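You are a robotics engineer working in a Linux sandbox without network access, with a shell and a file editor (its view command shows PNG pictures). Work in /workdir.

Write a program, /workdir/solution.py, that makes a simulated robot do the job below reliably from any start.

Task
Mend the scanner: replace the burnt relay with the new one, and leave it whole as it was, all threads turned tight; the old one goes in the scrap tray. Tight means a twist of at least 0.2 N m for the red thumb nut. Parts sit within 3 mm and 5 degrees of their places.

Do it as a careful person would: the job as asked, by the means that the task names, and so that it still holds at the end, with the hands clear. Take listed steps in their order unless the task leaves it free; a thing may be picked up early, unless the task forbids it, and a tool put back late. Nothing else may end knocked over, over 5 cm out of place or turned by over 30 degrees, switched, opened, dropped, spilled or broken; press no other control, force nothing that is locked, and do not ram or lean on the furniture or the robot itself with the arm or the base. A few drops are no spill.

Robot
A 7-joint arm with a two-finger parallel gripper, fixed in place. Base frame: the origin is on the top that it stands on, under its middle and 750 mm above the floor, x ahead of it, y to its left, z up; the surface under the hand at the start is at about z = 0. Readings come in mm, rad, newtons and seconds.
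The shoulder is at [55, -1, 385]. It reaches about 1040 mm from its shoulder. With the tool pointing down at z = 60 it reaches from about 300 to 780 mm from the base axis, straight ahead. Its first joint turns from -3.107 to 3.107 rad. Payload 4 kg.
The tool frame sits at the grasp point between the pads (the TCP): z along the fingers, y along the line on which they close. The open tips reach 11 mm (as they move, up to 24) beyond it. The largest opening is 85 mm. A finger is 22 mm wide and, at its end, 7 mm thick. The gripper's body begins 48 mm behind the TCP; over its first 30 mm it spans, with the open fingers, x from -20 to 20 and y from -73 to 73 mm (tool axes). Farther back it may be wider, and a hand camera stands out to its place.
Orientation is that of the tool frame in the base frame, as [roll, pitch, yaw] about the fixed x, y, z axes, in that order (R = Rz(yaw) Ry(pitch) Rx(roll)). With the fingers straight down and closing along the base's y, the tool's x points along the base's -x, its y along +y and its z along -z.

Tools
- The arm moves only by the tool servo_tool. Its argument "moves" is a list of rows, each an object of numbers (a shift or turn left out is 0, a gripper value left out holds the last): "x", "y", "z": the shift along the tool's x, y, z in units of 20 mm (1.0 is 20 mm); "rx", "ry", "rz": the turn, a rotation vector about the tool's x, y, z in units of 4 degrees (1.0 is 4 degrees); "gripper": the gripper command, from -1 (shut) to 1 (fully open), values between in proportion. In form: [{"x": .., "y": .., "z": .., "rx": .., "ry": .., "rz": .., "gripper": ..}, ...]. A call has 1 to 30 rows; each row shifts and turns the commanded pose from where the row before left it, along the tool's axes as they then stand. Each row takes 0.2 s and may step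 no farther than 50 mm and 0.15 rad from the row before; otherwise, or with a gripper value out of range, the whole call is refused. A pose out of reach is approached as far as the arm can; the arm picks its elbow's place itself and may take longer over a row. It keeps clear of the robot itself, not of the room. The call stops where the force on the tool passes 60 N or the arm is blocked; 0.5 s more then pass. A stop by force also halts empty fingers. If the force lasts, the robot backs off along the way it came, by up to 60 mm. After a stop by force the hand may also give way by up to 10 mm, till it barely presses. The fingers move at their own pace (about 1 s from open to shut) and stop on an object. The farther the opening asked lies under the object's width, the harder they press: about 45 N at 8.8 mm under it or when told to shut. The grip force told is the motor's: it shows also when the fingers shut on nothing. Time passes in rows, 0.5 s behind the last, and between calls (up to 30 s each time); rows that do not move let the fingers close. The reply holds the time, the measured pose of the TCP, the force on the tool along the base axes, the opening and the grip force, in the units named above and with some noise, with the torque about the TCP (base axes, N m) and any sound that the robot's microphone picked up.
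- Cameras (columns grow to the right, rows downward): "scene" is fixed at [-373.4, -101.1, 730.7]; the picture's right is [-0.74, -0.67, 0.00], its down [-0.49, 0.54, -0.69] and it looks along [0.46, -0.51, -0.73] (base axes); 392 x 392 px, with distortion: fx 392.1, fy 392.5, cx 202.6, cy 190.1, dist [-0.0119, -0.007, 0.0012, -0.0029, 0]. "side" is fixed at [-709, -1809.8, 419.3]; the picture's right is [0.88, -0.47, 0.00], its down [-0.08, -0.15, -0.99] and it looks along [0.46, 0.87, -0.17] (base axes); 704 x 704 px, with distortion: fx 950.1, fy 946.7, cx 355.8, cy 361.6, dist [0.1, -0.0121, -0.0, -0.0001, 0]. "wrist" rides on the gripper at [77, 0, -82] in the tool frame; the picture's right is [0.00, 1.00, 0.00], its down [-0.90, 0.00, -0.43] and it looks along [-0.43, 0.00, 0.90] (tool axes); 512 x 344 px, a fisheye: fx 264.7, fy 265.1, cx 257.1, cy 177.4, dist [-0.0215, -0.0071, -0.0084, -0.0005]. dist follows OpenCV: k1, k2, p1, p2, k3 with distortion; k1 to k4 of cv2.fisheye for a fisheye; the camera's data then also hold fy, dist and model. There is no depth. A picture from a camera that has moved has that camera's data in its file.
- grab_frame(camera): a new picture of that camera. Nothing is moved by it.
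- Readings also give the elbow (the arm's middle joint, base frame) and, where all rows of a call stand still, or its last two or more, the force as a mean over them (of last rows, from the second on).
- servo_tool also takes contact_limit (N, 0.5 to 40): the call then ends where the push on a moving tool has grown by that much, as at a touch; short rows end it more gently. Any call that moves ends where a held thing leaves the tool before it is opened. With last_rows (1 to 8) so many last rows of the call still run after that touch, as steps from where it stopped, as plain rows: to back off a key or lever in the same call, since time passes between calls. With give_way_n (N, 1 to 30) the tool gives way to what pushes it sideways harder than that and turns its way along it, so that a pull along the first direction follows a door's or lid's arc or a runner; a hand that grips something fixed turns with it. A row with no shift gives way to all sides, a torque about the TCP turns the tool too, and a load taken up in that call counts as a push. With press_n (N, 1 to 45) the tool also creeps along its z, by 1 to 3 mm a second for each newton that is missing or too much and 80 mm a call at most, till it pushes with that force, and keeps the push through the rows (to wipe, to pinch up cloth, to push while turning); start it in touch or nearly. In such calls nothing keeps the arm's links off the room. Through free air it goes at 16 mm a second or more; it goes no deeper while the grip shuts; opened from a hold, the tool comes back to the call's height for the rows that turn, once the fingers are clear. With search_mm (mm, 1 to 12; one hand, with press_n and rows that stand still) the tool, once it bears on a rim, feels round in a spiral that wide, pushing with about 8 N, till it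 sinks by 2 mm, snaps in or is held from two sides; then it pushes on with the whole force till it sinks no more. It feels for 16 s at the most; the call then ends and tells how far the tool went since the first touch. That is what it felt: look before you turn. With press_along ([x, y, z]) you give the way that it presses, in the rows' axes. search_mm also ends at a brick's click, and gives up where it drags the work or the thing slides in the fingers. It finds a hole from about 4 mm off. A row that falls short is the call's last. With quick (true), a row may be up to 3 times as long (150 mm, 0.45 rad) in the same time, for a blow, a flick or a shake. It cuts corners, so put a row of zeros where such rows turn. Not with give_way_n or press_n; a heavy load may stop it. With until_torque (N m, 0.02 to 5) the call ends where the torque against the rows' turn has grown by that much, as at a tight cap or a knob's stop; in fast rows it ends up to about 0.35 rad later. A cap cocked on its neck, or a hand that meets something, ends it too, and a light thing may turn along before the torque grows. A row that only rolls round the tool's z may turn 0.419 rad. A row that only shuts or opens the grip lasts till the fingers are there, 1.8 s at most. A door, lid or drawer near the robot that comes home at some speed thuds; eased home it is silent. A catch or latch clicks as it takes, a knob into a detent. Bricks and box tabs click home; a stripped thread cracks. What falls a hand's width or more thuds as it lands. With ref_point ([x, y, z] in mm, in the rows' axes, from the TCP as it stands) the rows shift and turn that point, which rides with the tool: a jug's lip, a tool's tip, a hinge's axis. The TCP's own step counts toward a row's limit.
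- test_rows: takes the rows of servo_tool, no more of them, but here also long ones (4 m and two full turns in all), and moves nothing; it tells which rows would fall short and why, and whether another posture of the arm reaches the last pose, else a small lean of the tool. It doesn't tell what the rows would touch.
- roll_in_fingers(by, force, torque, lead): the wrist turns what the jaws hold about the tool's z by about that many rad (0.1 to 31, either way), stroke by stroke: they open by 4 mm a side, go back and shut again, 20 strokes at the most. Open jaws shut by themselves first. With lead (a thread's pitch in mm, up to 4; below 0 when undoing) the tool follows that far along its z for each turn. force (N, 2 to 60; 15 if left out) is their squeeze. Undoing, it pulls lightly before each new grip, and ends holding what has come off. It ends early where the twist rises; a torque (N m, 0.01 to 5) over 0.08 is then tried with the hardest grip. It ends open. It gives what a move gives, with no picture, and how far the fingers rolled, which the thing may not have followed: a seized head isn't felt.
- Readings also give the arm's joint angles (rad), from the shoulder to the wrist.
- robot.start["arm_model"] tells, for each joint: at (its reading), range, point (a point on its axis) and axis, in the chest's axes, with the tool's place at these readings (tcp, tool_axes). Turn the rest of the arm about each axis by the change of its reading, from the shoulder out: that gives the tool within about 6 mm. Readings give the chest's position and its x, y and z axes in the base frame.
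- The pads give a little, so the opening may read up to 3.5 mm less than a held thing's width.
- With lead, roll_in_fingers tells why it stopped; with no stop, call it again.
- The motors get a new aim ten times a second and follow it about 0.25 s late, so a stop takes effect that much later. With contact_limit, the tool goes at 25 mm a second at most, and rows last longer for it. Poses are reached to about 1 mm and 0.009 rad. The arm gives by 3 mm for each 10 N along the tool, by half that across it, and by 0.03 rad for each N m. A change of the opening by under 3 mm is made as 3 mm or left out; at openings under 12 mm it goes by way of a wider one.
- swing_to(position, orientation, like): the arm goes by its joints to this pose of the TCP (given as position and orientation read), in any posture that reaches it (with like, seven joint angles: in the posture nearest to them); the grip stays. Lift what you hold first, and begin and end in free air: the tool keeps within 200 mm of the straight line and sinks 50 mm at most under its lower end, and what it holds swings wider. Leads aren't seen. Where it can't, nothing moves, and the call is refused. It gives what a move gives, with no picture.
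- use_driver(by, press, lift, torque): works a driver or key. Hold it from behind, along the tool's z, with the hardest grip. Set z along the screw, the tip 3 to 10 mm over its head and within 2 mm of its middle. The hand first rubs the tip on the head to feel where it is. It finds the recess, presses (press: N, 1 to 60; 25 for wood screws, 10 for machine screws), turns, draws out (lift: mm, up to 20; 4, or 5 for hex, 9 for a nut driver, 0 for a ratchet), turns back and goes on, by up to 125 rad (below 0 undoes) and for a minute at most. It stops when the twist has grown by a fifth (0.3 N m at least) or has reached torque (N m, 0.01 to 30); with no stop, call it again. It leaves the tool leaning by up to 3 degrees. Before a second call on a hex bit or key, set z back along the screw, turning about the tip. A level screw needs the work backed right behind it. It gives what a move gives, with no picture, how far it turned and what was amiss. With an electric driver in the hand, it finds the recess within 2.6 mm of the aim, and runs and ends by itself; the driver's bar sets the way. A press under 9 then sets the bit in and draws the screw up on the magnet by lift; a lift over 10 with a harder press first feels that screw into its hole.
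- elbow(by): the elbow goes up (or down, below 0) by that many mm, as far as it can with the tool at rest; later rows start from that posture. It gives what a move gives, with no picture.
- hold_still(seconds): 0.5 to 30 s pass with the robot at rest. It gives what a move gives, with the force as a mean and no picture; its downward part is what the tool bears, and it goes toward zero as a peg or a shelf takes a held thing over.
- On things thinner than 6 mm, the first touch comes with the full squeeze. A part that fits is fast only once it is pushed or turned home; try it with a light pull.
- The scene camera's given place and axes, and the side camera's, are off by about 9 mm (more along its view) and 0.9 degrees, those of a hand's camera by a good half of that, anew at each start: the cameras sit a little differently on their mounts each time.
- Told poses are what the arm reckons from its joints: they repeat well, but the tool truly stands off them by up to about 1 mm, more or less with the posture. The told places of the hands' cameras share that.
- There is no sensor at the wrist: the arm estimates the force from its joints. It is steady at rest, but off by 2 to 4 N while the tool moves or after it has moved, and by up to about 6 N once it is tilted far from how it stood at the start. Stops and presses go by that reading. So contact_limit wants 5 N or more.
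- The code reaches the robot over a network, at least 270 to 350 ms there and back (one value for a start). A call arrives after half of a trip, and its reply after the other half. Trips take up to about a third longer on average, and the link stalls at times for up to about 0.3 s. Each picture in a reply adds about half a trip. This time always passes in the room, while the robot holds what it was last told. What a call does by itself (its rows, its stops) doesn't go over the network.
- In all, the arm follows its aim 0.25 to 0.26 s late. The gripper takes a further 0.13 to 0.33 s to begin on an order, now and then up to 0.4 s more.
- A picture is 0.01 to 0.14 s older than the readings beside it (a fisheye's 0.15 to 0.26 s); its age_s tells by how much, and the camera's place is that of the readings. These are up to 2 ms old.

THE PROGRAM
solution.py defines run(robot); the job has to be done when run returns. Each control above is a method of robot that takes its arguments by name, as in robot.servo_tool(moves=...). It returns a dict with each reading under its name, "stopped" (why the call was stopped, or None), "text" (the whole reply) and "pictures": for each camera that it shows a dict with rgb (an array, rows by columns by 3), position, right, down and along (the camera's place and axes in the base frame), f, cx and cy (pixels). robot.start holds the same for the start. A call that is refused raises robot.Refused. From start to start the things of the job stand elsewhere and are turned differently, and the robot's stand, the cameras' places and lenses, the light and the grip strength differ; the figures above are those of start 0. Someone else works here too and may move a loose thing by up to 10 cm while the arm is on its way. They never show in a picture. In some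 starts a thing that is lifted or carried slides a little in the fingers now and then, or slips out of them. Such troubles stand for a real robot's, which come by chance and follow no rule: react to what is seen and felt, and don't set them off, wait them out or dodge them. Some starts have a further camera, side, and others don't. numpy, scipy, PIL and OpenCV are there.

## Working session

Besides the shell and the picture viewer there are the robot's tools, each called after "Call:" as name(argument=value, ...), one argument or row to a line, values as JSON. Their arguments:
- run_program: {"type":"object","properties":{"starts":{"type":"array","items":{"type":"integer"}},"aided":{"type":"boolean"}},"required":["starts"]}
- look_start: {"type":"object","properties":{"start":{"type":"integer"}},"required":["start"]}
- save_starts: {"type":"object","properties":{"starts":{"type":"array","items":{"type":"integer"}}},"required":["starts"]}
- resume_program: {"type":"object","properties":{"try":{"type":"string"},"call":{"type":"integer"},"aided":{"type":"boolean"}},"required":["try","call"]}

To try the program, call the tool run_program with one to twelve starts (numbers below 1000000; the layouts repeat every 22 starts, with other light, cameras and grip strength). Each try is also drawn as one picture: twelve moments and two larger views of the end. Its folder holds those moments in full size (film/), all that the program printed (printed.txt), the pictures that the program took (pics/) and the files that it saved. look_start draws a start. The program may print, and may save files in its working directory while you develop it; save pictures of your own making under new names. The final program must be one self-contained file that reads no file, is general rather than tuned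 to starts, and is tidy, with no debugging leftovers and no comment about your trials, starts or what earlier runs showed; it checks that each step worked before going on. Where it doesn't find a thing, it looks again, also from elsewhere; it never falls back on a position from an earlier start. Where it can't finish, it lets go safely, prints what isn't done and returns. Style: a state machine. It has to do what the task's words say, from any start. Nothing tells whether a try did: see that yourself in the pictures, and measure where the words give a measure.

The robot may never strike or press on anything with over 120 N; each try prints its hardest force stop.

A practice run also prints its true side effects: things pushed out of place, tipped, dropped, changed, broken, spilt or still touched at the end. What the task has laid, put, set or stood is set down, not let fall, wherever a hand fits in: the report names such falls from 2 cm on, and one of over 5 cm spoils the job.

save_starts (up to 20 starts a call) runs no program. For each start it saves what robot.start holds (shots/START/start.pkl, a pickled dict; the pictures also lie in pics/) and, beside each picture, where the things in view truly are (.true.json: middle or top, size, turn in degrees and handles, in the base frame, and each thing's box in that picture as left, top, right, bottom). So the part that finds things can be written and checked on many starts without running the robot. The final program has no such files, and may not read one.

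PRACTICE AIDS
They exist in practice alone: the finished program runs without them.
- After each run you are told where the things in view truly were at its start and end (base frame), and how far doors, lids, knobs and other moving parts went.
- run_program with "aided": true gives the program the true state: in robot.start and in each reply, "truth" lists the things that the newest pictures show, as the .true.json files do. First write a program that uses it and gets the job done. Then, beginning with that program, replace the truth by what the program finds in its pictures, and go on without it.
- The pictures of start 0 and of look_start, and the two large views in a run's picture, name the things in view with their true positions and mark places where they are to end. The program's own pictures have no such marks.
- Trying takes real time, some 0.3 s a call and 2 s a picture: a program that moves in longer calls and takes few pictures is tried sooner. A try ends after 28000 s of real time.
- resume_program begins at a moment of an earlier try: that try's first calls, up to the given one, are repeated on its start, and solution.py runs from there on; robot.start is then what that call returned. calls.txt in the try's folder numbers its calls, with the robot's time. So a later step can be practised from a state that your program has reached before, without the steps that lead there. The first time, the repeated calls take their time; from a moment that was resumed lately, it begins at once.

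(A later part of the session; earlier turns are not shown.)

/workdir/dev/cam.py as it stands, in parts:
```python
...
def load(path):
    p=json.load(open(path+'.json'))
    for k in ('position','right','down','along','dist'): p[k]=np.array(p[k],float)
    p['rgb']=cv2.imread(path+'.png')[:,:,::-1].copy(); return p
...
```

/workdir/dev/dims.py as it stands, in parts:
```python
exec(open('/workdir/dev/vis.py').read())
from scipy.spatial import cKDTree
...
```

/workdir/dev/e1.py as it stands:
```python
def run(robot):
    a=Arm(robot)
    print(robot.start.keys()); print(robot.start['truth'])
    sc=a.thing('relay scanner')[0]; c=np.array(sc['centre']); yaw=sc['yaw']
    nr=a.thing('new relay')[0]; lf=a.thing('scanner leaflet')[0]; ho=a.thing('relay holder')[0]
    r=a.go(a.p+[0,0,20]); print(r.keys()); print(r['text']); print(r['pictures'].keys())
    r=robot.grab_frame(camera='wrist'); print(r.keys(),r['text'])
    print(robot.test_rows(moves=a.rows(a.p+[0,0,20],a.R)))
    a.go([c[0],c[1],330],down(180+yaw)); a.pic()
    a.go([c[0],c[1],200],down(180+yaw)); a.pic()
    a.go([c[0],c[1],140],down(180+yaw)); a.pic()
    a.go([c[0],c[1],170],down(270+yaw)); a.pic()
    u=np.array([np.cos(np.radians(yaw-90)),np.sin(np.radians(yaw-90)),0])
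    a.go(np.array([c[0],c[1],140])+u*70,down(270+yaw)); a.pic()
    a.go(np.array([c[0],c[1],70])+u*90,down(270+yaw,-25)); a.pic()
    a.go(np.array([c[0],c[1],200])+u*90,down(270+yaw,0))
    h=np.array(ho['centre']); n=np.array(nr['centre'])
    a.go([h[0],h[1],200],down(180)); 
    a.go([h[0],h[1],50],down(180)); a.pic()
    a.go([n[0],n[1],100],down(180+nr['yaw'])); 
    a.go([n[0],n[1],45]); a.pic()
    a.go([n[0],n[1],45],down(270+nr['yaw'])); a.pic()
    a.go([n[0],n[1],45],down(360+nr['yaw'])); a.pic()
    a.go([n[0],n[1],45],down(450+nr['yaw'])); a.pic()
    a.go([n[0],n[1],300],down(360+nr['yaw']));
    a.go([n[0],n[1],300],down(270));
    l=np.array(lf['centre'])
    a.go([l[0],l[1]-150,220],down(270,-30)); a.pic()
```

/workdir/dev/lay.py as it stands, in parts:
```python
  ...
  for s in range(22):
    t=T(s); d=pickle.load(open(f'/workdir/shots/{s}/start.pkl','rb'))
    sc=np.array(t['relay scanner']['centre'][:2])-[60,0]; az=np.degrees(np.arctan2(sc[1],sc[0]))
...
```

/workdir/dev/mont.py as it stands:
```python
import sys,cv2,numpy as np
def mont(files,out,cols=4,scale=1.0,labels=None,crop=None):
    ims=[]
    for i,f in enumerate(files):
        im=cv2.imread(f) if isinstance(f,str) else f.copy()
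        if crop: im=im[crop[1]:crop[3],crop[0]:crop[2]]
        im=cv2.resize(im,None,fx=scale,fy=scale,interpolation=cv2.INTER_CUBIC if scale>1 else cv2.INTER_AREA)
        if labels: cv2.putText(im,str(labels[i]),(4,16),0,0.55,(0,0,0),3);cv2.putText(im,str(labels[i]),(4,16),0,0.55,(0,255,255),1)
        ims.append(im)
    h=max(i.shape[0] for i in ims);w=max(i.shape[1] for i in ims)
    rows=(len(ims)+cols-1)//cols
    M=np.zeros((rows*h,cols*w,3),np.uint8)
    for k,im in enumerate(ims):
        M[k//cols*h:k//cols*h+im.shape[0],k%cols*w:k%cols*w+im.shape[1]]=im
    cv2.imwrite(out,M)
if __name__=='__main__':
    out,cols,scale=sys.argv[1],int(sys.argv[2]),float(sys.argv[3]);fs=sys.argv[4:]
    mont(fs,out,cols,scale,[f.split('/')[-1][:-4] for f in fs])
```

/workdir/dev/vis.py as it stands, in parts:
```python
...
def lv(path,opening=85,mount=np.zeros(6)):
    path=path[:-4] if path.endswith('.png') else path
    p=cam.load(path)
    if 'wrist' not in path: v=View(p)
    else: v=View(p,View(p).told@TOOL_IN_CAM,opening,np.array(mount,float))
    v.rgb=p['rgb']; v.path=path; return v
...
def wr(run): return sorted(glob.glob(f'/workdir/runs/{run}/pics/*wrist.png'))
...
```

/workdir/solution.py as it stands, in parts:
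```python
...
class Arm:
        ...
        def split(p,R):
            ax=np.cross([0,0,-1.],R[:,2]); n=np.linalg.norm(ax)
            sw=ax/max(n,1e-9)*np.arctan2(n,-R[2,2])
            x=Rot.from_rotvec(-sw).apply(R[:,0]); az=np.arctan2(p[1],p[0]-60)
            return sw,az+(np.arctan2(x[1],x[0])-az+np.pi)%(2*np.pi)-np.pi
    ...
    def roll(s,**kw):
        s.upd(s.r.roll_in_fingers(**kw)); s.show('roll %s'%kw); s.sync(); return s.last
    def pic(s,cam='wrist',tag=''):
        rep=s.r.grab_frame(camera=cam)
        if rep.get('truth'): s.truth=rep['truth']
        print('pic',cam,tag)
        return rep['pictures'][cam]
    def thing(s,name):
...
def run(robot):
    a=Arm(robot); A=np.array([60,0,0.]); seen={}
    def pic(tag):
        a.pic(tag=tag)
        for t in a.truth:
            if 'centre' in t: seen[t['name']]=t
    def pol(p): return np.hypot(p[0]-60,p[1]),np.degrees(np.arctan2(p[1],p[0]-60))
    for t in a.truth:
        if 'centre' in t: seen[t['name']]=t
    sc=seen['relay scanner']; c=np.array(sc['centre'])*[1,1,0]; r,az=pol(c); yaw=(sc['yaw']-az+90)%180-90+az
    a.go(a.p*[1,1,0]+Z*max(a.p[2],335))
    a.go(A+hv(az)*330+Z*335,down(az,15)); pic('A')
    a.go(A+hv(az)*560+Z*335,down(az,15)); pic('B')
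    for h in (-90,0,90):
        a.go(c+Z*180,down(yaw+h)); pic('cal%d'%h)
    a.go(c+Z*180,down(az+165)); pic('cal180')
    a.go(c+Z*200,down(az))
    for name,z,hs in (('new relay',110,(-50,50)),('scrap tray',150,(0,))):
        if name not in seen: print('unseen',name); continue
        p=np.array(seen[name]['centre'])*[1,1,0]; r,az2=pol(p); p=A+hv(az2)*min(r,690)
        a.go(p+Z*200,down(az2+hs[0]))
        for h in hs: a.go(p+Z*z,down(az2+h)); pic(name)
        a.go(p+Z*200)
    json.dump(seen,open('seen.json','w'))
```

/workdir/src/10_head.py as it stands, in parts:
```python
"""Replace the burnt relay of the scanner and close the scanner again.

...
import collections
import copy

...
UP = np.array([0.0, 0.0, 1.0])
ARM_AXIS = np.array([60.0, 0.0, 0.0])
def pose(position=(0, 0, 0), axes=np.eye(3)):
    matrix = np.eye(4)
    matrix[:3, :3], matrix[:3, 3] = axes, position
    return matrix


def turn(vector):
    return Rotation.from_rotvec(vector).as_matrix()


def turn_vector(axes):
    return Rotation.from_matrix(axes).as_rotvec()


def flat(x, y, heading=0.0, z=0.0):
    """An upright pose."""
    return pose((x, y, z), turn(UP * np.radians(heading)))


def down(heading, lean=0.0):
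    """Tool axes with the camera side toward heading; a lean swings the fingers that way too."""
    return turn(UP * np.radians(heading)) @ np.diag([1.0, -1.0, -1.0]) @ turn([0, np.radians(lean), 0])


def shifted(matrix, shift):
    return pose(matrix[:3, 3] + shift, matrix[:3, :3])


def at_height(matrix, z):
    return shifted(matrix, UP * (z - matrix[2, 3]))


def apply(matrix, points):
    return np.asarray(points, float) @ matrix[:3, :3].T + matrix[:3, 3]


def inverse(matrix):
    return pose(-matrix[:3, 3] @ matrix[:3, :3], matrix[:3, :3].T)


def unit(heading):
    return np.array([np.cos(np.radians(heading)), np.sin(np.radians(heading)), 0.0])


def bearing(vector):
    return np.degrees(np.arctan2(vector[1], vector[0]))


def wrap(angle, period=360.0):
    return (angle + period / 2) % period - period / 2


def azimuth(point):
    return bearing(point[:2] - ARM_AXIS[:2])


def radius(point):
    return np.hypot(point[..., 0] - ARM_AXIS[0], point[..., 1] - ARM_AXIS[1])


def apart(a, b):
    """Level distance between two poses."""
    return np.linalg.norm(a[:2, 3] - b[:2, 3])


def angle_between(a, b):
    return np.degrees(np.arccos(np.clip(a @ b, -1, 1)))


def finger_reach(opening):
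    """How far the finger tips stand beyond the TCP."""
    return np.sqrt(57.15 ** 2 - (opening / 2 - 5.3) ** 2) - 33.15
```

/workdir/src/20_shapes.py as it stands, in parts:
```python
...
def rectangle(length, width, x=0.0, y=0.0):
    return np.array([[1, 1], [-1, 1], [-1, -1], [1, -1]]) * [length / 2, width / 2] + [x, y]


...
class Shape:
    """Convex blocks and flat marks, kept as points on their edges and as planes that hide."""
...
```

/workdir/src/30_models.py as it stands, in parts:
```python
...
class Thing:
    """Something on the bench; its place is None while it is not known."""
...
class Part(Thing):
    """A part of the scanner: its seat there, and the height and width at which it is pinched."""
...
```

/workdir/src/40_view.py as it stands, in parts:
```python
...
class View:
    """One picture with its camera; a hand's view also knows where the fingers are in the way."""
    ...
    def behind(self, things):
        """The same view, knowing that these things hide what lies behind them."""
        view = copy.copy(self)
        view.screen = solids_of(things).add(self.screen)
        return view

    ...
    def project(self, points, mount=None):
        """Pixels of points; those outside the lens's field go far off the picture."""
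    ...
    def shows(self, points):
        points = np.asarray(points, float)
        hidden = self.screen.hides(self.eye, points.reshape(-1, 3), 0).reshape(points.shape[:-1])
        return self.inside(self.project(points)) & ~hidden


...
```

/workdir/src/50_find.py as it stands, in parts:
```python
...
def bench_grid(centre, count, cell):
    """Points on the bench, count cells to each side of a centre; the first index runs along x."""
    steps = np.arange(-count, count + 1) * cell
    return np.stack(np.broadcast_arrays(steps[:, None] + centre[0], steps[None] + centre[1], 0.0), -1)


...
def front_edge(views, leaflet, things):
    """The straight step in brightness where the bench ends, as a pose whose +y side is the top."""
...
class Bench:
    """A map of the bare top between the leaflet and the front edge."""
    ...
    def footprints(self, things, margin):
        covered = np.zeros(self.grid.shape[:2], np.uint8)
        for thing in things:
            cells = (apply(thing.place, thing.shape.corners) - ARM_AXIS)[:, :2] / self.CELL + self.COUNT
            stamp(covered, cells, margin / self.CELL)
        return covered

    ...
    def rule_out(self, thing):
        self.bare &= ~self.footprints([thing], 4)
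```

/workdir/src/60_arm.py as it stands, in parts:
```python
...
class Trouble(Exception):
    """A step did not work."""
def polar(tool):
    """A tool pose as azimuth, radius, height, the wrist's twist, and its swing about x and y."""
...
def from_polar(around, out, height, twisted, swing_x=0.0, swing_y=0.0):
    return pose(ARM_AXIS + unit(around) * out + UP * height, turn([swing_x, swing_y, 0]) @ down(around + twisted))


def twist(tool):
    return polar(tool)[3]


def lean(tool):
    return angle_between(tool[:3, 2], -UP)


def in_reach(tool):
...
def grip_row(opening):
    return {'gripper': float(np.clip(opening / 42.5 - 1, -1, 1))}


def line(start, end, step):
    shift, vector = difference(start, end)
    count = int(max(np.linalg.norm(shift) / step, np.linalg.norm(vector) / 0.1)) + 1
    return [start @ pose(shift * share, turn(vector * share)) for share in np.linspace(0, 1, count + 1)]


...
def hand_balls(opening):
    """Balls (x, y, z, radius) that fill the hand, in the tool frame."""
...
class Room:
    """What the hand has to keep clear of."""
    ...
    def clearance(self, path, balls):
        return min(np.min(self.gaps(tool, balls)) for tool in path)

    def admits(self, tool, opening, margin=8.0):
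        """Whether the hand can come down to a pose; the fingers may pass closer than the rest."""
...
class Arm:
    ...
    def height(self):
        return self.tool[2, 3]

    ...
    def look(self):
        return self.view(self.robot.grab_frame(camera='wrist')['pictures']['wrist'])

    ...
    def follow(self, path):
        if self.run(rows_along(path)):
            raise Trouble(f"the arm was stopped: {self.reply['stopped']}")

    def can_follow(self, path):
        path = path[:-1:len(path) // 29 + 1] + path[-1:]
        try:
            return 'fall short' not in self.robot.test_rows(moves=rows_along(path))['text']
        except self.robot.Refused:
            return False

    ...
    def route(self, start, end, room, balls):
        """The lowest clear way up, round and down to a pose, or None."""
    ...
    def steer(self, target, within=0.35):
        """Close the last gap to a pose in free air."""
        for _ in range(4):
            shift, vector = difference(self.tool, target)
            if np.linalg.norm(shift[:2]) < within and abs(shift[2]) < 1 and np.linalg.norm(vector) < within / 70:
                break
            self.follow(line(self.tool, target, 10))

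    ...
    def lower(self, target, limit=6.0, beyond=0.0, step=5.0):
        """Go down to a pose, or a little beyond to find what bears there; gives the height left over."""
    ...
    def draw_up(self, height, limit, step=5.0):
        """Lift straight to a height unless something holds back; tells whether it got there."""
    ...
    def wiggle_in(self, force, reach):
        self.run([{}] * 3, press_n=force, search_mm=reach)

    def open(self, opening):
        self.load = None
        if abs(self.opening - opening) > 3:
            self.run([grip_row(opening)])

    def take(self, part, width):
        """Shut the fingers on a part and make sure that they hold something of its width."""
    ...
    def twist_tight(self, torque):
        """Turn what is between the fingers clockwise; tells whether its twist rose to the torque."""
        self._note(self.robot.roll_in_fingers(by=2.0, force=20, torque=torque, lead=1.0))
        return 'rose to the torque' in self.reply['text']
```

```bash
cd /workdir; cat > src/70_plan.py <<'E'
# ---------------------------------------------------------------- grasps and spots

def finger_tips(opening):
    corners = rectangle(22, opening + 14)
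    return np.column_stack([corners, np.full(4, finger_reach(opening))])


def upright_grasps(part):
    """Tool poses, in the part's own frame, with the fingers straight down."""
    return [pose(UP * part.height, down(heading)) for heading in range(0, 360, 30 if part.shape is NUT else 180)]


def relay_grasps(place):
    """Tool poses, with their widths, that pinch a relay however it rests."""
    low, high = GOOD_RELAY.corners.min(0), GOOD_RELAY.corners.max(0)
    vertical = np.abs(place[2, :3]).argmax()
    inward = -np.sign(place[2, vertical]) * place[:3, vertical]
    for closing in (axis for axis in (1, 0, 2) if axis != vertical):
        width, middle = (high - low)[closing], RELAY_MIDDLE.copy()
        middle[closing] = (high + low)[closing] / 2
        for across, degrees in itertools.product((place[:3, closing], -place[:3, closing]), range(-60, 61, 15)):
            axes = np.column_stack([np.cross(across, inward), across, inward]) @ turn([0, np.radians(degrees), 0])
            tool = pose(apply(place, middle) - 13 * axes[:, 2], axes)
            tips = min(apply(tool, finger_tips(opening))[:, 2].min() for opening in (width, width + SLACK))
            for floor in (2, 5, 8.5) if abs(degrees) <= 30 else (2,):
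                if floor == 2 or tips < floor:
                    yield shifted(tool, UP * max(0, floor - tips)), width


def lean_when_upright(tool, relay):
    """How far the tool leans once it has stood the relay up; a pinch from end to end never can."""
    if abs(tool[:3, 1] @ relay[:3, 2]) > 0.5:
        return 180.0
    return angle_between(tool[:3, 2], -relay[:3, 2])


def lay_out(bench, parts, things, near, margin):
    """Spots on the bench for all these parts and the hand that sets them down, or None."""
    if not parts:
        return []
    part, room, tried = parts[0], Room(things), np.zeros((0, 3))
    grasp = inverse(part.in_hand) if part.where == HELD else upright_grasps(part)[0]
    outline = np.vstack([part.shape.corners, apply(grasp, finger_tips(part.width + SLACK))])
    spots = bench.spots(outline, range(0, 360, 15), things, margin)
    twists = wrap(spots[:, 2] + bearing(grasp[:, 0]) - bearing((spots - ARM_AXIS).T))
    costs = np.linalg.norm(spots[:, :2] - near[:2], axis=1) + 0.5 * np.abs(radius(spots) - 450) + 0.5 * np.abs(twists)
    dead_ends = 0
    for spot in spots[np.argsort(costs)]:
        if ((np.linalg.norm(tried[:, :2] - spot[:2], axis=1) < 30) & (np.abs(wrap(tried[:, 2] - spot[2])) < 20)).any():
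            continue
        tried = np.vstack([tried, spot])
        if room.admits(flat(*spot) @ grasp, part.width + SLACK, 12):
            laid = Thing(part.name, part.shape, flat(*spot))
            others = lay_out(bench, parts[1:], things + [laid], near, margin)
            if others is not None:
                return [laid] + others
            dead_ends += 1
            if dead_ends > 3 * len(parts):
                break
    return None


def relay_moves(bench, relay, things, reserved):
    """Ways to get a relay on its plug, the best first: grasp, width, and the relay's next pose.

    Where no grasp stands it up at once, it is first laid where one does.
    """
    room = Room(things)
    grasps = [(tool, width) for tool, width in relay_grasps(relay.place) if room.admits(tool, width + SLACK)]
    spots = bench.spots(rectangle(60, 60) @ np.eye(2, 3), [0], things + reserved, 8, stride=7)
    spots = spots[np.argsort(np.abs(radius(spots) - 500) + 0.4 * np.linalg.norm(spots[:, :2] - relay.middle[:2], axis=1))]

    def goals(tool, width, rest, useful):
        grasp = inverse(relay.place) @ tool
        for x, y, _ in spots[:60]:
            places = [flat(x, y, heading) @ rest for heading in range(0, 360, 30)]
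            for place in sorted(places, key=lambda place: abs(twist(place @ grasp) - twist(tool) / 2)):
                if room.admits(place @ grasp, width + SLACK, 12) and useful(place):
                    yield tool, width, place

    def can_be_taken(place):
        return any(room.admits(place @ grasp, relay.width + SLACK, 12) for grasp in upright_grasps(relay))

    def can_be_stood(place):
        return any(room.admits(tool, width + SLACK, 16) and abs(twist(tool)) < 100 for tool, width in relay_grasps(place)
                   if lean_when_upright(tool, place) < 35)

    for tool, width in sorted(grasps, key=lambda grasp: lean_when_upright(grasp[0], relay.place) + grasp[0][2, 3]):
        if lean_when_upright(tool, relay.place) < 62:
            yield from itertools.islice(goals(tool, width, RELAY_RESTS[0], can_be_taken), 0, 12, 3)
    for tool, width in sorted(grasps, key=lambda grasp: lean(grasp[0]) + 3 * grasp[0][2, 3] + 3 * grasp[1]):
        for rest in (RELAY_RESTS[1] @ flat(0, 0, flip) for flip in (0, 180)):
            put = rest @ inverse(relay.place) @ tool
            if lean(put) < 62 and abs(put[2, 1]) < 0.1:
                yield from itertools.islice(goals(tool, width, rest, can_be_stood), 0, 6, 3)


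E
sed -i 's/^import copy$/import copy\nimport itertools/' src/10_head.py
cat > src/80_job.py <<'E'
# ---------------------------------------------------------------- the job

SURE = 0.55         # share of a shape's borders that a picture has to confirm
THREAD = 6.0        # turns, and mm, from the start of a post's thread to the nut's seat
TIGHT = 0.4         # N m


class Job:
    """A state machine: each state is a method that does one step, checks it and returns the next."""

    def __init__(self, robot):
        self.robot, self.arm = robot, Arm(robot)
        self.stand, self.wall = Thing('stand', STAND, np.eye(4)), Thing('wall', WALL)
        self.scanner, self.leaflet = Thing('scanner', CHASSIS), Thing('leaflet', LEAFLET)
        self.tray, self.holder = Thing('scrap tray', TRAY), Thing('relay holder', HOLDER)
        self.nuts = [Part(f'{name} thumb nut', NUT, flat(x, 0, 0, NUT_SEAT), 26.0, 25.6)
                     for name, x in zip(('first', 'second'), POSTS)]
        self.plates = [Part('shield plate', SHIELD, flat(0, 0, 0, 91), 29.5, 11.5),
                       Part('driver board', DRIVER, flat(0, 0, 0, 71), 28.0, 21.6),
                       Part('hold-down bar', BAR, flat(0, 0, 0, 55), 25.7, 22.0)]
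        self.relays = [Part('relay', BURNT_RELAY, flat(x, 0, 0, SOCKET_FLOOR), 36.0, 27.7, RELAY_RESTS)
                       for x in SOCKETS]
        self.new = Part('new relay', GOOD_RELAY, None, 36.0, 27.7, RELAY_RESTS, LOOSE)
        self.parts = self.nuts + self.plates + self.relays + [self.new]
        self.burnt = self.bench = self.part = None
        self.tight = set(self.nuts)
        self.troubles = collections.Counter()

    def run(self):
        state = self.find_scanner
        while state:
            try:
                state = state()
            except (Trouble, self.robot.Refused) as trouble:
                state = self.after_trouble(state, trouble)

    # What is known

    def things(self, *without):
        things = [self.stand, self.wall, self.scanner, self.leaflet, self.tray, self.holder]
        things += [part for part in self.parts if part.where != LOST]
        return [thing for thing in things if thing.place is not None and thing not in without]

    def room(self, *without):
        return Room(self.things(self.arm.load, *without))

    def fitted(self):
        return [part for part in self.parts if part.where == FITTED]

    def opening_up(self):
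        return self.burnt is None or self.burnt.where == FITTED

    def put_scanner(self, place):
        self.scanner.place = place
        for part in self.fitted():
            part.place = place @ part.seat

    def scanner_shape(self, whole):
        """The scanner as it now is; unless whole, only the edges that have no play count."""
        shape = Shape().add(CHASSIS)
        for part in self.fitted():
            is_relay = part.rests is RELAY_RESTS
            shape.add(part.shape, part.seat, part.shape is GOOD_RELAY or (whole and not is_relay))
        return shape

    def spots_for(self, parts, *without):
        for margin in (16, 9, 4):
            laid = lay_out(self.bench, parts, self.things(self.arm.load, *without), self.scanner.middle, margin)
            if laid is not None:
                return laid
        raise Trouble('no room on the bench')

    # Looking

    def travel(self, tool, *without):
        self.arm.travel(tool, self.room(*without))

    def look_from(self, point, height, twisted, degrees=0.0):
        """A view from over a point, or from the nearest pose that is clear."""
        room, around = self.room(), azimuth(point)
        for rise, share, out in itertools.product((0, 30, 60, 100, 150), (1, 0.5), (670, 620)):
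            spot = ARM_AXIS + unit(around) * np.clip(radius(point), 290, out) + UP * (height + rise)
            tool = pose(spot, down(around + twisted * share, degrees))
            if in_reach(tool) and room.clearance([tool], self.arm.balls()) > 15:
                self.arm.travel(tool, room)
                return self.arm.look()
        raise Trouble('no clear place to look from')

    def overview(self, around, attempt):
        """Two views from high up that take in the bench; each attempt is from somewhere else."""
        aside = (0, 1, -1)[attempt % 3]
        return [self.look_from(ARM_AXIS + unit(around + 9 * aside) * out, 335, 30 * aside, 15) for out in (560, 330)]

    def spot(self, thing, views, centre, span, tilt=0.0):
        """Look for a thing on the bench in some views; tells whether it was found."""
        def allowed(place):
            if thing is self.leaflet:
                return apply(inverse(place), self.scanner.middle)[1] < -50
            return -450 < apply(inverse(self.leaflet.place), apply(place, thing.shape.middle))[1] < 0

        views = [view.behind(self.things(thing)) for view in views]
        place, quality = locate(views, thing.shape, thing.rests, centre, span, allowed, tilt)
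        if quality > SURE - 0.1:
            thing.place = place
        return quality > SURE - 0.1

    def look_closely(self, thing):
        """Measure a thing near its known place from two sides; tells whether it is there."""
        first = np.copysign(50, twist(self.arm.tool))
        views = [self.look_from(thing.middle, thing.top + 90, twisted) for twisted in (first, -first)]
        seen = [view.behind(self.things(thing)) for view in views]
        tilt = 8.0 if thing.rests is RELAY_RESTS else 0.0
        place, quality = fit(seen, thing.shape, thing.place, [5, 5, tilt / 2, tilt, tilt, 5])
        if quality < SURE + 0.15:
            other, better = locate(seen, thing.shape, thing.rests, thing.middle, 120, tilt=tilt)
            place, quality = max((place, quality), (other, better), key=lambda found: found[1])
        if quality > SURE:
            thing.place = place
        return quality > SURE

    def find(self, thing):
        """Bring a loose thing's place up to date, looking ever more widely."""
        if thing.place is not None and self.look_closely(thing):
            return
        around = azimuth(self.scanner.middle)
        for attempt in range(3):
            if self.spot(thing, self.overview(around, attempt), ARM_AXIS + unit(around) * 500, 400):
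                if self.look_closely(thing):
                    return
        raise Trouble(f'the {thing.name} is nowhere to be seen')

    def scanner_views(self):
        """Views of the scanner from above or, with a plate in the way, from beside it."""
        place, middle = self.scanner.place, self.scanner.middle
        along = wrap(bearing(place[:, 0]) - azimuth(middle), 180)
        if self.arm.load in self.plates:
            side = np.sign(apply(inverse(place), self.arm.tool[:3, 3])[1]) * 130 * place[:3, 1]
            points = [middle + side, middle - side]
            stations = [(point, wrap(bearing(place[:, 0]) - azimuth(point), 180)) for point in points]
        else:
            stations = [(middle, along), (middle, along - np.copysign(90, along))]
        for point, twisted in stations:
            yield self.look_from(point, 170, twisted)

    def measure_scanner(self, count=1):
        """Make sure where the scanner stands, from at least so many views; gives the views."""
        views, before = [], self.scanner.place
        for view in self.scanner_views():
            views.append(view.behind(self.things(self.scanner, *self.fitted())))
            place, quality = fit(views, self.scanner_shape(False), before, [3, 3, 0, 0, 0, 2])
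            moved = np.linalg.norm(apply(place, CHASSIS.corners) - apply(before, CHASSIS.corners), axis=1).max()
            if len(views) >= count and quality > SURE and moved < 1.5:
                if not self.arm.load:
                    self.put_scanner(place)
                return views
        if quality < SURE:
            place, quality = locate(views, self.scanner_shape(True), UPRIGHT, before[:3, 3], 160)
            if quality < SURE - 0.1:
                raise Trouble('the scanner is not where it was')
            if place[:3, 0] @ before[:3, 0] < 0:
                place = place @ flat(0, 0, 180)
        self.put_scanner(place)
        return views

    def height_over_seat(self, part, views):
        """How far a part stands over its seat, by the pictures; None if they don't show it there."""
        views = [view.behind([other for other in self.fitted() if other is not part]) for view in views]
        slack = 0.0 if part in self.nuts else 0.5
        fits = [fit(views, part.shape, shifted(self.scanner.place @ part.seat, UP * rise), [slack, slack, 3, 0, 0, slack])
                for rise in (0, 3, 6)]
        place, quality = max(fits, key=lambda found: found[1])
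        return place[2, 3] - part.seat[2, 3] if quality > SURE - 0.1 else None

    def measure_in_hand(self):
        """See how the held part sits in the fingers now."""
        arm, part = self.arm, self.arm.load
        view, tool = arm.look(), arm.tool
        play = [4, 0.5, 3, 0.5, 5, 0 if part in self.nuts else 0.5]
        for slides, sinks, tips in (((0, -4, 4, -8, 8), (0, 4), (0,)),
                                    (range(-16, 17, 4), (-4, 0, 4, 8), (-16, -8, 0, 8, 16))):
            starts = (tool @ pose((slide, 0, sink), turn([0, np.radians(tip), 0])) @ part.in_hand
                      for slide, sink, tip in itertools.product(slides, sinks, tips))
            place, quality = max((fit([view], part.shape, start, play, tool[:3, :3]) for start in starts),
                                 key=lambda found: found[1])
            if quality > SURE + 0.1:
                break
        if quality > SURE - 0.15:
            part.in_hand, part.place = inverse(tool) @ place, place
        return quality > SURE - 0.15

    # Handling

    def tool_for(self, place):
        return place @ inverse(self.arm.load.in_hand)

    def reach_for(self, tool, width, *without):
        """Bring the open fingers down round something, feeling the way."""
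        arm = self.arm
        self.travel(shifted(tool, UP * 55))
        arm.open(width + SLACK)
        arm.steer(shifted(tool, UP * 45), 1.0)
        if arm.lower(shifted(tool, UP * 4)) > 3:
            raise Trouble('the fingers met something on their way down')
        arm.steer(tool, 0.5)

    def set_down(self, place):
        """Carry the held part to a pose and lower it until it is borne there."""
        arm = self.arm
        self.travel(shifted(self.tool_for(place), UP * 45))
        self.measure_in_hand()
        return arm.lower(self.tool_for(place), 5, beyond=6) < 3.5

    def let_go(self, where):
        part = self.arm.load
        self.arm.open(self.arm.pinch + SLACK + 1)
        part.where = where

    def leave_on_bench(self, place):
        part = self.arm.load
        if not self.set_down(place):
            self.bench.rule_out(Thing(part.name, part.shape, place))
            raise Trouble(f'something lies under the {part.name}')
        self.let_go(LOOSE)
        part.place = at_height(part.place, place[2, 3])
        part.place[:3, :3] = place[:3, :3]
        self.arm.follow(line(self.arm.tool, shifted(self.arm.tool, UP * 45), 20))

    def stroke_range(self, nut):
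        """The widest range of the wrist's twist in which the hand over a nut is clear."""
        room, (around, out, *_) = self.room(self.scanner, *self.fitted()), polar(nut.place @ pose(axes=down(0)))
        twists = np.arange(-154, 155, 11)
        clear = [room.admits(from_polar(around, out, NUT_SEAT + nut.height, twisted), nut.width + SLACK, 10)
                 for twisted in twists]
        runs = [[twisted for _, twisted in run] for is_clear, run in
                itertools.groupby(zip(clear, twists), key=lambda pair: pair[0]) if is_clear]
        widest = max(runs, key=len, default=[])
        if len(widest) < 4:
            raise Trouble(f'no room to turn the {nut.name}')
        return widest[0], widest[-1]

    def over_nut(self, nut, twisted, rise):
        seat = (self.scanner.place @ nut.seat)[:3, 3]
        return from_polar(azimuth(seat), radius(seat), seat[2] + nut.height + rise, twisted)

    def stroke(self, nut, degrees, rise, **options):
        """Pinch a nut and turn it; tells whether the turn was stopped."""
        stopped = self.arm.run([grip_row(nut.width - 10)] + self.arm.roll(degrees, rise), **options)
        if abs(self.arm.opening - nut.width) > 4:
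            raise Trouble(f'the fingers missed the {nut.name}')
        return stopped

    def turn_back(self, nut, twisted, rise):
        arm = self.arm
        arm.run([grip_row(nut.width + SLACK)] + arm.roll(twisted - twist(arm.tool)))
        arm.steer(self.over_nut(nut, twisted, rise), 0.7)

    # States

    def find_scanner(self):
        """Find the scanner, first in the fixed cameras, and learn on it how the hand's camera sits."""
        arm, shape, attempt = self.arm, self.scanner_shape(True), self.troubles['find_scanner', None]
        cameras = sorted(self.robot.start['pictures'], key=lambda camera: camera != 'scene')
        camera = cameras[attempt % len(cameras)]
        picture = self.robot.grab_frame(camera=camera)['pictures'][camera]
        hint, quality = locate([arm.view(picture) if camera == 'wrist' else View(picture)], shape, UPRIGHT,
                               ARM_AXIS, 600, lambda place: 200 < radius(place[:3, 3]) < 750)
        if quality < 0.3:
            raise Trouble(f'the {camera} camera does not show the scanner')
        self.high_views = self.overview(azimuth(hint[:3, 3]), attempt)
        place, quality = locate(self.high_views[1:], shape, UPRIGHT, hint[:3, 3], 150)
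        if quality < 0.35:
            raise Trouble('the hand camera does not show the scanner')
        self.put_scanner(place)
        self.low_views = [self.look_from(place[:3, 3], 180, twisted) for twisted in (-135, -45, 45, 135)]
        for views in (self.low_views, self.low_views + self.high_views):
            for view in views:
                view.mount = arm.mount
            arm.mount, place, quality = fit_mount(views, shape, place)
        if quality < SURE:
            arm.mount = np.zeros(6)
            raise Trouble('the views of the scanner disagree')
        for view in views:
            view.mount = arm.mount
        self.put_scanner(place)
        return self.survey

    def survey(self):
        """Find the other things and map the free bench."""
        around, attempt = azimuth(self.scanner.middle), self.troubles['survey', None]
        views = self.overview(around, attempt) if attempt else self.high_views
        middle = ARM_AXIS + unit(around) * 500
        if not self.spot(self.leaflet, views, self.scanner.middle, 450):
            raise Trouble('the leaflet is not to be seen')
        self.wall.place = self.leaflet.place
        for thing in (self.tray, self.holder, self.new):
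            self.spot(thing, views, middle, 400)
        edge = front_edge(views, self.leaflet.place, self.things(self.stand, self.wall))
        self.bench = Bench(views + self.low_views, self.leaflet.place, edge, self.things())
        self.part = self.new
        return self.stand_relay

    def choose(self):
        """Pick the next step from where the parts are."""
        if self.bench is None:
            return self.find_scanner if self.scanner.place is None or not self.arm.mount.any() else self.survey
        if self.arm.load:
            self.part = self.arm.load
            if self.part is self.burnt:
                return self.scrap
            return self.park if self.opening_up() else self.mount
        for self.part in self.parts:
            if self.part.where == LOST:
                return self.search
        if self.opening_up():
            self.part = self.new
            if self.new.place is None or self.new.place[2, 2] < 0.95:
                return self.stand_relay
            for self.part in self.nuts + self.plates:
                if self.part.where == FITTED:
                    return self.unscrew if self.part in self.nuts else self.lift_off
            self.part = self.burnt
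            return self.lift_off if self.burnt else self.tell_burnt
        for self.part in [self.burnt, self.new] + self.plates[::-1] + self.nuts:
            if self.part.where == LOOSE:
                return self.fetch
            if self.part in self.nuts and self.part not in self.tight:
                return self.screw_down
        self.part = None
        return self.inspect

    def stand_relay(self):
        """Get the new relay on its plug, where the hand can take it from straight above."""
        arm, relay = self.arm, self.new
        self.find(relay)
        room = self.room(relay)
        if relay.place[2, 2] > 0.95 and any(room.admits(relay.place @ grasp, relay.width + SLACK)
                                            for grasp in upright_grasps(relay)):
            return self.choose
        reserved = self.spots_for([plate for plate in self.plates if plate.where == FITTED and self.opening_up()], relay)
        for tool, width, goal in itertools.islice(relay_moves(self.bench, relay, self.things(relay), reserved), 40):
            put, balls = goal @ inverse(relay.place) @ tool, hand_balls(width + SLACK)
            ways = [arm.route(arm.tool, shifted(tool, UP * 55), room, balls), [tool],
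                    arm.route(shifted(tool, UP * 45), shifted(put, UP * 45), room, balls), [put]]
            if None not in ways and arm.can_follow(sum(ways, [])):
                break
        else:
            raise Trouble('no way to stand the new relay up')
        self.reach_for(tool, width)
        arm.take(relay, width)
        arm.draw_up(arm.height + 20, 15)
        self.leave_on_bench(goal)
        return self.stand_relay

    def unscrew(self):
        """Turn a nut until a light pull lifts it off its post."""
        arm, nut = self.arm, self.part
        self.measure_scanner()
        low, high = self.stroke_range(nut)
        self.reach_for(self.over_nut(nut, low, 0), nut.width)
        self.tight.discard(nut)
        turns, step = 0.0, (high - low) / 360
        while turns < 2 * THREAD:
            if self.stroke(nut, high - low, min(step, max(THREAD - turns, 0))):
                raise Trouble(f'the {nut.name} will not turn')
            turns += step
            if turns > THREAD - 0.5 and arm.draw_up(NUT_SEAT + THREAD + nut.height + 5, 8, step=1.5):
                nut.place = arm.tool @ inverse(upright_grasps(nut)[0])
                arm.take(nut, nut.width)
                arm.draw_up(arm.height + 15, 10)
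                return self.choose
            self.turn_back(nut, low, min(turns, THREAD))
        raise Trouble(f'the {nut.name} does not come off')

    def lift_off(self):
        """Lift a plate off the posts, or the burnt relay out of its socket."""
        arm, part = self.arm, self.part
        self.measure_scanner()
        room = self.room(self.scanner, *self.fitted())
        tools = [part.place @ grasp for grasp in upright_grasps(part)]
        tool = min(tools, key=lambda tool: abs(twist(tool)) + 360 * (not room.admits(tool, part.width + SLACK)))
        self.reach_for(tool, part.width)
        arm.take(part, part.width)
        clear = part.height + 8 + (POST_TOP if part in self.plates else self.relays[0].seat[2, 3] + 31)
        if not arm.draw_up(clear, 15 if part in self.plates else 25):
            arm.lower(tool)
            self.let_go(FITTED)
            raise Trouble(f'the {part.name} is stuck')
        return self.choose

    def tell_burnt(self):
        """The burnt relay is the one that is not blue."""
        views = self.measure_scanner(2)
        rim = np.column_stack([rectangle(12.5, 22), np.full(4, 31)])
        blues = []
        for relay in self.relays:
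            points = apply(relay.place, rim)
            colours = [view.colours(view.project(points)[None])[0][view.shows(points)] for view in views]
            blues.append(np.median(np.vstack(colours) @ BLUE))
        if min(blues) > 0.4 * sorted(blues)[1]:
            raise Trouble('no relay looks burnt')
        self.burnt = self.relays[int(np.argmin(blues))]
        self.burnt.name, self.new.seat = 'burnt relay', self.burnt.seat
        for relay in self.relays:
            relay.shape = BURNT_RELAY if relay is self.burnt else GOOD_RELAY
        return self.choose

    def park(self):
        """Lay the held part on the bench, leaving room for the plates that are still to come off."""
        part = self.arm.load
        parts = [plate for plate in self.plates if plate is part or (plate.where == FITTED and self.opening_up())]
        parts += [] if part in parts else [part]
        self.leave_on_bench(self.spots_for(parts)[parts.index(part)].place)
        return self.choose

    def scrap(self):
        """Set the burnt relay down in the scrap tray."""
        arm, relay, tray = self.arm, self.burnt, self.tray
        self.find(tray)
        around, out = azimuth(tray.middle), radius(tray.middle)
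        for degrees, nearer in itertools.product((0, 15, 30), (0, 12, 24)):
            place = pose(axes=down(around, degrees)) @ relay.in_hand
            place = shifted(place, ARM_AXIS + unit(around) * (out - nearer) - apply(place, relay.shape.middle))
            place = shifted(place, UP * (4 - apply(place, relay.shape.corners)[:, 2].min()))
            if self.room(tray).admits(self.tool_for(place), relay.width + SLACK):
                break
        else:
            raise Trouble('the scrap tray is out of reach')
        if not self.set_down(place):
            raise Trouble('something lies under the burnt relay')
        _, quality = fit([arm.look().behind([relay])], TRAY, tray.place, [2, 2, 0, 0, 0, 2])
        if quality < SURE - 0.2:
            raise Trouble('the scrap tray is no longer under the burnt relay')
        self.let_go(SCRAPPED)
        arm.follow(line(arm.tool, shifted(arm.tool, UP * 45), 20))
        return self.choose

    def fetch(self):
        """Pick a part up from the bench."""
        arm, part = self.arm, self.part
        self.find(part)
        room = self.room(part)
        if part.place[2, 2] > 0.95:
            grasps = [(part.place @ grasp, part.width) for grasp in upright_grasps(part)]
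        else:
            grasps = list(relay_grasps(part.place)) if part is self.burnt else []
        grasps = [(tool, width) for tool, width in grasps if room.admits(tool, width + SLACK)]
        if not grasps and part is self.new:
            return self.stand_relay
        if not grasps:
            raise Trouble(f'the hand cannot get at the {part.name}')

        def awkwardness(grasp):
            seated = self.scanner.place @ part.seat @ inverse(part.place) @ grasp[0]
            return 5 * lean(grasp[0]) + abs(twist(grasp[0])) + (2 * abs(twist(seated)) if part in self.plates else 0)

        tool, width = min(grasps, key=awkwardness)
        self.reach_for(tool, width)
        arm.take(part, width)
        arm.draw_up(arm.height + 10, 15)
        return self.choose

    def mount(self):
        """Put the held part over the posts, or into the socket, and lower it to its seat."""
        arm, part = self.arm, self.arm.load
        is_nut, is_relay = part in self.nuts, part is self.new
        self.measure_scanner()
        room = self.room(self.scanner, *self.fitted())

        def awkwardness(spin):
            tool = self.tool_for(self.scanner.place @ part.seat @ flat(0, 0, spin))
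            kept = 0 if is_nut or is_relay or spin == 0 else 180
            return abs(twist(tool)) + kept + 720 * (not room.admits(tool, part.width + SLACK))

        spin = min(range(0, 360, 30 if is_nut else 180), key=awkwardness)
        seat = self.scanner.place @ part.seat @ flat(0, 0, spin, THREAD if is_nut else 0)
        entry = SOCKET_RIM if is_relay else POST_TOP
        self.travel(self.tool_for(at_height(seat, entry + (35 if is_relay else 20))))
        if not self.measure_in_hand():
            raise Trouble(f'the {part.name} sits oddly in the fingers')
        if arm.lower(self.tool_for(at_height(seat, entry + 8))) > 3:
            raise Trouble(f'the {part.name} met something on its way down')
        arm.steer(self.tool_for(at_height(seat, entry + 5)), 0.6)
        arm.steer(self.tool_for(at_height(seat, entry + 2.5)), 0.3)
        left = arm.lower(self.tool_for(at_height(seat, entry - 5)), step=2.5)
        if is_relay or left > 3:
            arm.wiggle_in(25 if is_relay else 7, 4 if is_relay else 3)
        if not is_relay:
            arm.lower(at_height(arm.tool, self.tool_for(seat)[2, 3]), beyond=4)
        self.measure_in_hand()
        if abs(part.place[2, 3] - seat[2, 3]) > 2.5 or apart(part.place, seat) > 2.5:
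            raise Trouble(f'the {part.name} did not go down to its seat')
        self.let_go(FITTED)
        self.put_scanner(self.scanner.place)
        return self.screw_down if is_nut else self.check_seat

    def check_seat(self):
        """See that the part just put in sits at its height."""
        part = self.part
        self.arm.follow(line(self.arm.tool, shifted(self.arm.tool, UP * 30), 15))
        over = self.height_over_seat(part, self.measure_scanner(2))
        if over is None or over > 2:
            part.where = LOST
            raise Trouble(f'the {part.name} is not seen on its seat')
        return self.choose

    def screw_down(self):
        """Run a nut down its thread and tighten it."""
        arm, nut = self.arm, self.part
        low, high = self.stroke_range(nut)
        if apart(arm.tool, nut.place) > 5 or arm.height > NUT_SEAT + THREAD + nut.height + 5:
            self.measure_scanner()
            self.reach_for(self.over_nut(nut, high, 2.5), nut.width)
        turns, step = 0.0, (high - low) / 360
        while turns < THREAD + 3:
            self.turn_back(nut, high, 2.5)
            turns += step
            if self.stroke(nut, low - high, -step - 0.5, until_torque=0.3):
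                break
        self.turn_back(nut, (low + high) / 2, 1.5)
        tight = arm.twist_tight(TIGHT)
        arm.open(nut.width + SLACK)
        arm.follow(line(arm.tool, shifted(arm.tool, UP * 30), 15))
        over = self.height_over_seat(nut, self.measure_scanner(2))
        if over is None:
            nut.where = LOST
            raise Trouble(f'the {nut.name} is not seen on its post')
        if tight and over > 1.5:
            self.note(f'the {nut.name} has jammed above its seat')
            return self.unscrew
        if not tight:
            raise Trouble(f'the {nut.name} is not tight yet')
        self.tight.add(nut)
        return self.choose

    def search(self):
        """Find a part that got away: it is on its seat or somewhere on the bench."""
        part = self.part
        if part.seat is not None and apart(part.place, self.scanner.place @ part.seat) < 15:
            over = self.height_over_seat(part, self.measure_scanner(2))
            if over is not None:
                part.where = FITTED
                self.put_scanner(self.scanner.place)
                return self.choose
        part.place = at_height(part.place, 0)
        self.find(part)
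        part.where = LOOSE
        return self.choose

    def inspect(self):
        """Take a last look at the closed scanner and leave the hand clear above it."""
        views = self.measure_scanner(2)
        for self.part in self.nuts:
            over = self.height_over_seat(self.part, views)
            if over is None or over > 1.5:
                self.tight.discard(self.part)
                raise Trouble(f'the {self.part.name} is not down on the shield plate')
        self.travel(at_height(self.arm.tool, 250))
        print('Done: the new relay is in, the scanner is closed and the burnt relay is in the scrap tray.')
        return None

    def after_trouble(self, state, trouble):
        print(f'{state.__name__}: {trouble}')
        if state == self.give_up:
            return self.report
        key = state.__name__, self.part
        self.troubles[key] += 1
        self.regrip = state == self.mount and self.troubles[key] % 2 == 0
        return self.give_up if self.troubles[key] > 5 or self.troubles.total() > 30 else self.back_off

    def back_off(self):
        """Get clear of whatever went wrong, then go on from what is known."""
        arm = self.arm
        if not arm.load and self.part and arm.opening < self.part.width + SLACK - 3:
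            arm.open(self.part.width + SLACK)
        arm.draw_up(max(arm.height + 20, 150 if apart(arm.tool, self.scanner.place) < 110 else 0), 15)
        return self.park if self.regrip and arm.load else self.choose

    def give_up(self):
        """Put down what is held and lift the hand clear."""
        arm = self.arm
        if arm.load:
            arm.draw_up(arm.height + 40, 15)
            self.park()
        arm.open(max(arm.opening, 45))
        arm.draw_up(max(arm.height, 200), 15)
        return self.report

    def report(self):
        undone = [f'the {part.name} is not in the scanner' for part in [self.new] + self.plates + self.nuts
                  if part.where != FITTED]
        undone += [f'the {nut.name} is not tight' for nut in self.nuts if nut.where == FITTED and nut not in self.tight]
        if self.burnt is None or self.burnt.where != SCRAPPED:
            undone.append('the burnt relay is not in the scrap tray')
        print('Not finished: ' + '; '.join(undone or ['the last check failed']) + '.')
        return None


def run(robot):
    Job(robot).run()
E
cat > dev/trace.py <<'E'


# ================= development trace (not part of the final program)
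import time as _time, pickle as _pickle, sys as _sys
np.set_printoptions(precision=2, suppress=True, linewidth=200)
_LOG = open('log.txt', 'w', buffering=1); _J = {'pic': 0}
_SKIP = ('time','position','orientation','wrist_force','torque','opening','grip_force','joint angles','elbow','chest','joints allow','mean force','stops so far')
def _vec(T): return None if T is None else np.array([*T[:3,3], *np.degrees(Rotation.from_matrix(T[:3,:3]).as_euler('xyz'))])
def _log(*a): print(*a, file=_LOG)
def _caller(n=2):
    f = _sys._getframe(n); names = []
    while f and len(names) < 4:
        if not f.f_code.co_name.startswith(('<', '_')) and f.f_code.co_name not in ('run', 'follow', 'wrapped'): names.append(f.f_code.co_name)
        f = f.f_back
    return '<'.join(names[:3])
_note0 = Arm._note
def _note(self, reply):
    T = pose(reply['position'], Rotation.from_euler('xyz', reply['orientation']).as_matrix()); p = polar(T)
    extra = ' | '.join(l[:110] for l in reply.get('text', '').split('\n') if l and not l.startswith(_SKIP))
    _log(f"  {reply['time']:.0f} {_caller()} {T[:3,3]} tw{p[3]:.0f} ln{lean(T):.1f} F{reply['wrist_force']} Tz{reply['torque'][2]} op{reply['opening']} g{reply['grip_force']} q3={reply['joint angles'][2]} {extra}")
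    _note0(self, reply)
Arm._note = _note
_look0 = Arm.look
def _look(self):
    v = _look0(self); _J['pic'] += 1; v.number = _J['pic']
    _log(f"    pic {_J['pic']} {_caller()} op{self.opening}")
    return v
Arm.look = _look
_fit0, _locate0, _fit_mount0 = fit, locate, fit_mount
def _name(shape): return next((k for k, v in globals().items() if v is shape and k.isupper()), 'shape')
def fit(views, shape, place, play, *a, **k):
    r = _fit0(views, shape, place, play, *a, **k)
    if _sys._getframe(1).f_code.co_name != '<genexpr>': _log(f"    fit {_name(shape)} {_caller()} q{r[1]:.2f} d{_vec(inverse(place) @ r[0])} at {_vec(r[0])}")
    return r
def locate(views, shape, *a, **k):
    r = _locate0(views, shape, *a, **k); _log(f"    locate {_name(shape)} {_caller()} q{r[1]:.2f} at {_vec(r[0])}"); return r
def fit_mount(*a):
    r = _fit_mount0(*a); _log(f"    mount {r[0]} q{r[2]:.2f} at {_vec(r[1])}"); return r
_mih0 = Job.measure_in_hand
def _mih(self):
    part = self.arm.load; before = part.in_hand; ok = _mih0(self)
    q = _fit0([_J['view']], part.shape, part.place, [0]*5+[1e-6])[1]
    _log(f"    in hand {part.name} ok={ok} q{q:.2f} d{(part.in_hand-before)[:3,3]} {np.degrees(turn_vector(part.in_hand[:3,:3]@before[:3,:3].T))} now {part.in_hand[:3,3]} at {_vec(part.place)}")
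    return ok
Job.measure_in_hand = _mih
_view0 = Arm.view
def _view(self, picture):
    _J['view'] = _view0(self, picture); return _J['view']
Arm.view = _view
_choose0 = Job.choose
def choose(self):
    s = _choose0(self); _log(f"== {s.__name__} {self.part and self.part.name}")
    _J.setdefault('states', []).append((_J['pic'], s.__name__, self.arm.mount, [(t.name, t.place, getattr(t, 'where', None)) for t in self.things()]))
    _pickle.dump(_J['states'], open('states.pkl', 'wb'))
    return s
Job.choose = choose
_after0 = Job.after_trouble
def _after(self, state, trouble):
    _log(f"!! {state.__name__}: {trouble}"); return _after0(self, state, trouble)
Job.after_trouble = _after
E
cat > build.sh <<'E'
#!/bin/sh
cd /workdir
if [ "$1" = final ]; then cat src/*.py > solution.py; else cat src/*.py dev/trace.py > solution.py; fi
python -m py_compile solution.py && wc -l solution.py
E
chmod +x build.sh; ./build.sh; python -m pyflakes solution.py 2>&1 | head
```

```text
1633 solution.py
python3.13: No module named pyflakes
```

```bash
cd /workdir; python - <<'E'
s=open('src/80_job.py').read()
s=s.replace("""        self.burnt = self.bench = self.part = None
""","""        self.burnt = self.bench = self.part = None
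        self.high_views, self.low_views, self.regrip = [], [], False
""")
s=s.replace("""            self.note(f'the {nut.name} has jammed above its seat')
""","")
open('src/80_job.py','w').write(s)
E
./build.sh
cat > /tmp/p1.py <<'E'
exec(open('/workdir/dev/vis.py').read())
import time,types
CAL=pickle.load(open('dev/cal13.pkl','rb')); ims=[]; JOBS={}
for s,(m,P,seen) in CAL.items():
    V=[lv(f,85,m) for f in wr(f'013_start{s}')]
    J=Job(types.SimpleNamespace(start=pickle.load(open(f'shots/{s}/start.pkl','rb'))))
    J.put_scanner(P); J.high_views=V[1:3][::-1]; J.low_views=V[3:7]; t0=time.time(); J.survey(); t1=time.time()
    r=J.new; r.place,q=locate([v.behind(J.things(r)) for v in V[7:9]],r.shape,r.rests,r.middle,120,tilt=8)
    res=J.spots_for(J.plates,r); t2=time.time()
    mv=next(relay_moves(J.bench,r,J.things(r),res),None); t3=time.time()
    th=[J.stroke_range(n) for n in J.nuts]
    print(s,round(q,2),np.round([t1-t0,t2-t1,t3-t2],1),np.array(th).ravel(),None if mv is None else (round(lean(mv[0])),round(twist(mv[0])),round(mv[0][2,3]),mv[1],round(mv[2][2,2]),round(twist(mv[2]@inverse(r.place)@mv[0]))))
    if mv: res.append(Thing('r',GOOD_RELAY,mv[2]))
    for n in J.nuts:
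        res.append(lay_out(J.bench,[n],J.things(r)+res,P[:3,3],9)[0])
    B=J.bench; L=J.leaflet.place
    g=apply(L@flat(100,-150),bench_grid((0,0),240,2.))[:,90:-90].transpose(1,0,2)[::-1]; V=V[1:]
    im=np.where(V[1].shows(g)[...,None]&(radius(g)[...,None]>450),V[1].colours(V[1].project(g)),V[0].colours(V[0].project(g)))[:,:,::-1]
    ij=np.clip(np.round((g-ARM_AXIS)[...,:2]/4+215).astype(int),0,430); free=(B.bare&~B.footprints(J.things()+res,1))[ij[...,0],ij[...,1]]>0
    im[free]=im[free]*.6+np.array([0,110,0]); im[np.abs(radius(g)-700)<1.5]=0; ims.append(im.clip(0,255).astype(np.uint8))
mont(ims,'/tmp/a.png',4,labels=list(CAL))
E
python /tmp/p1.py
```

```text
1633 solution.py
0 0.79 [12.   9.8  0.3] [-154  154 -154  154] (15, -39, 28, np.float64(27.7), 0, -87)
1 0.87 [10.6  5.6  3.2] [-154   88 -154  154] (31, -49, 34, np.float64(27.7), 0, -84)Traceback (most recent call last):
  File "/tmp/p1.py", line 11, in <module>
    th=[J.stroke_range(n) for n in J.nuts]
        ~~~~~~~~~~~~~~^^^
  File "/workdir/src/80_job.py", line 239, in stroke_range
    raise Trouble(f'no room to turn the {nut.name}')
Trouble: no room to turn the first thumb nut
```

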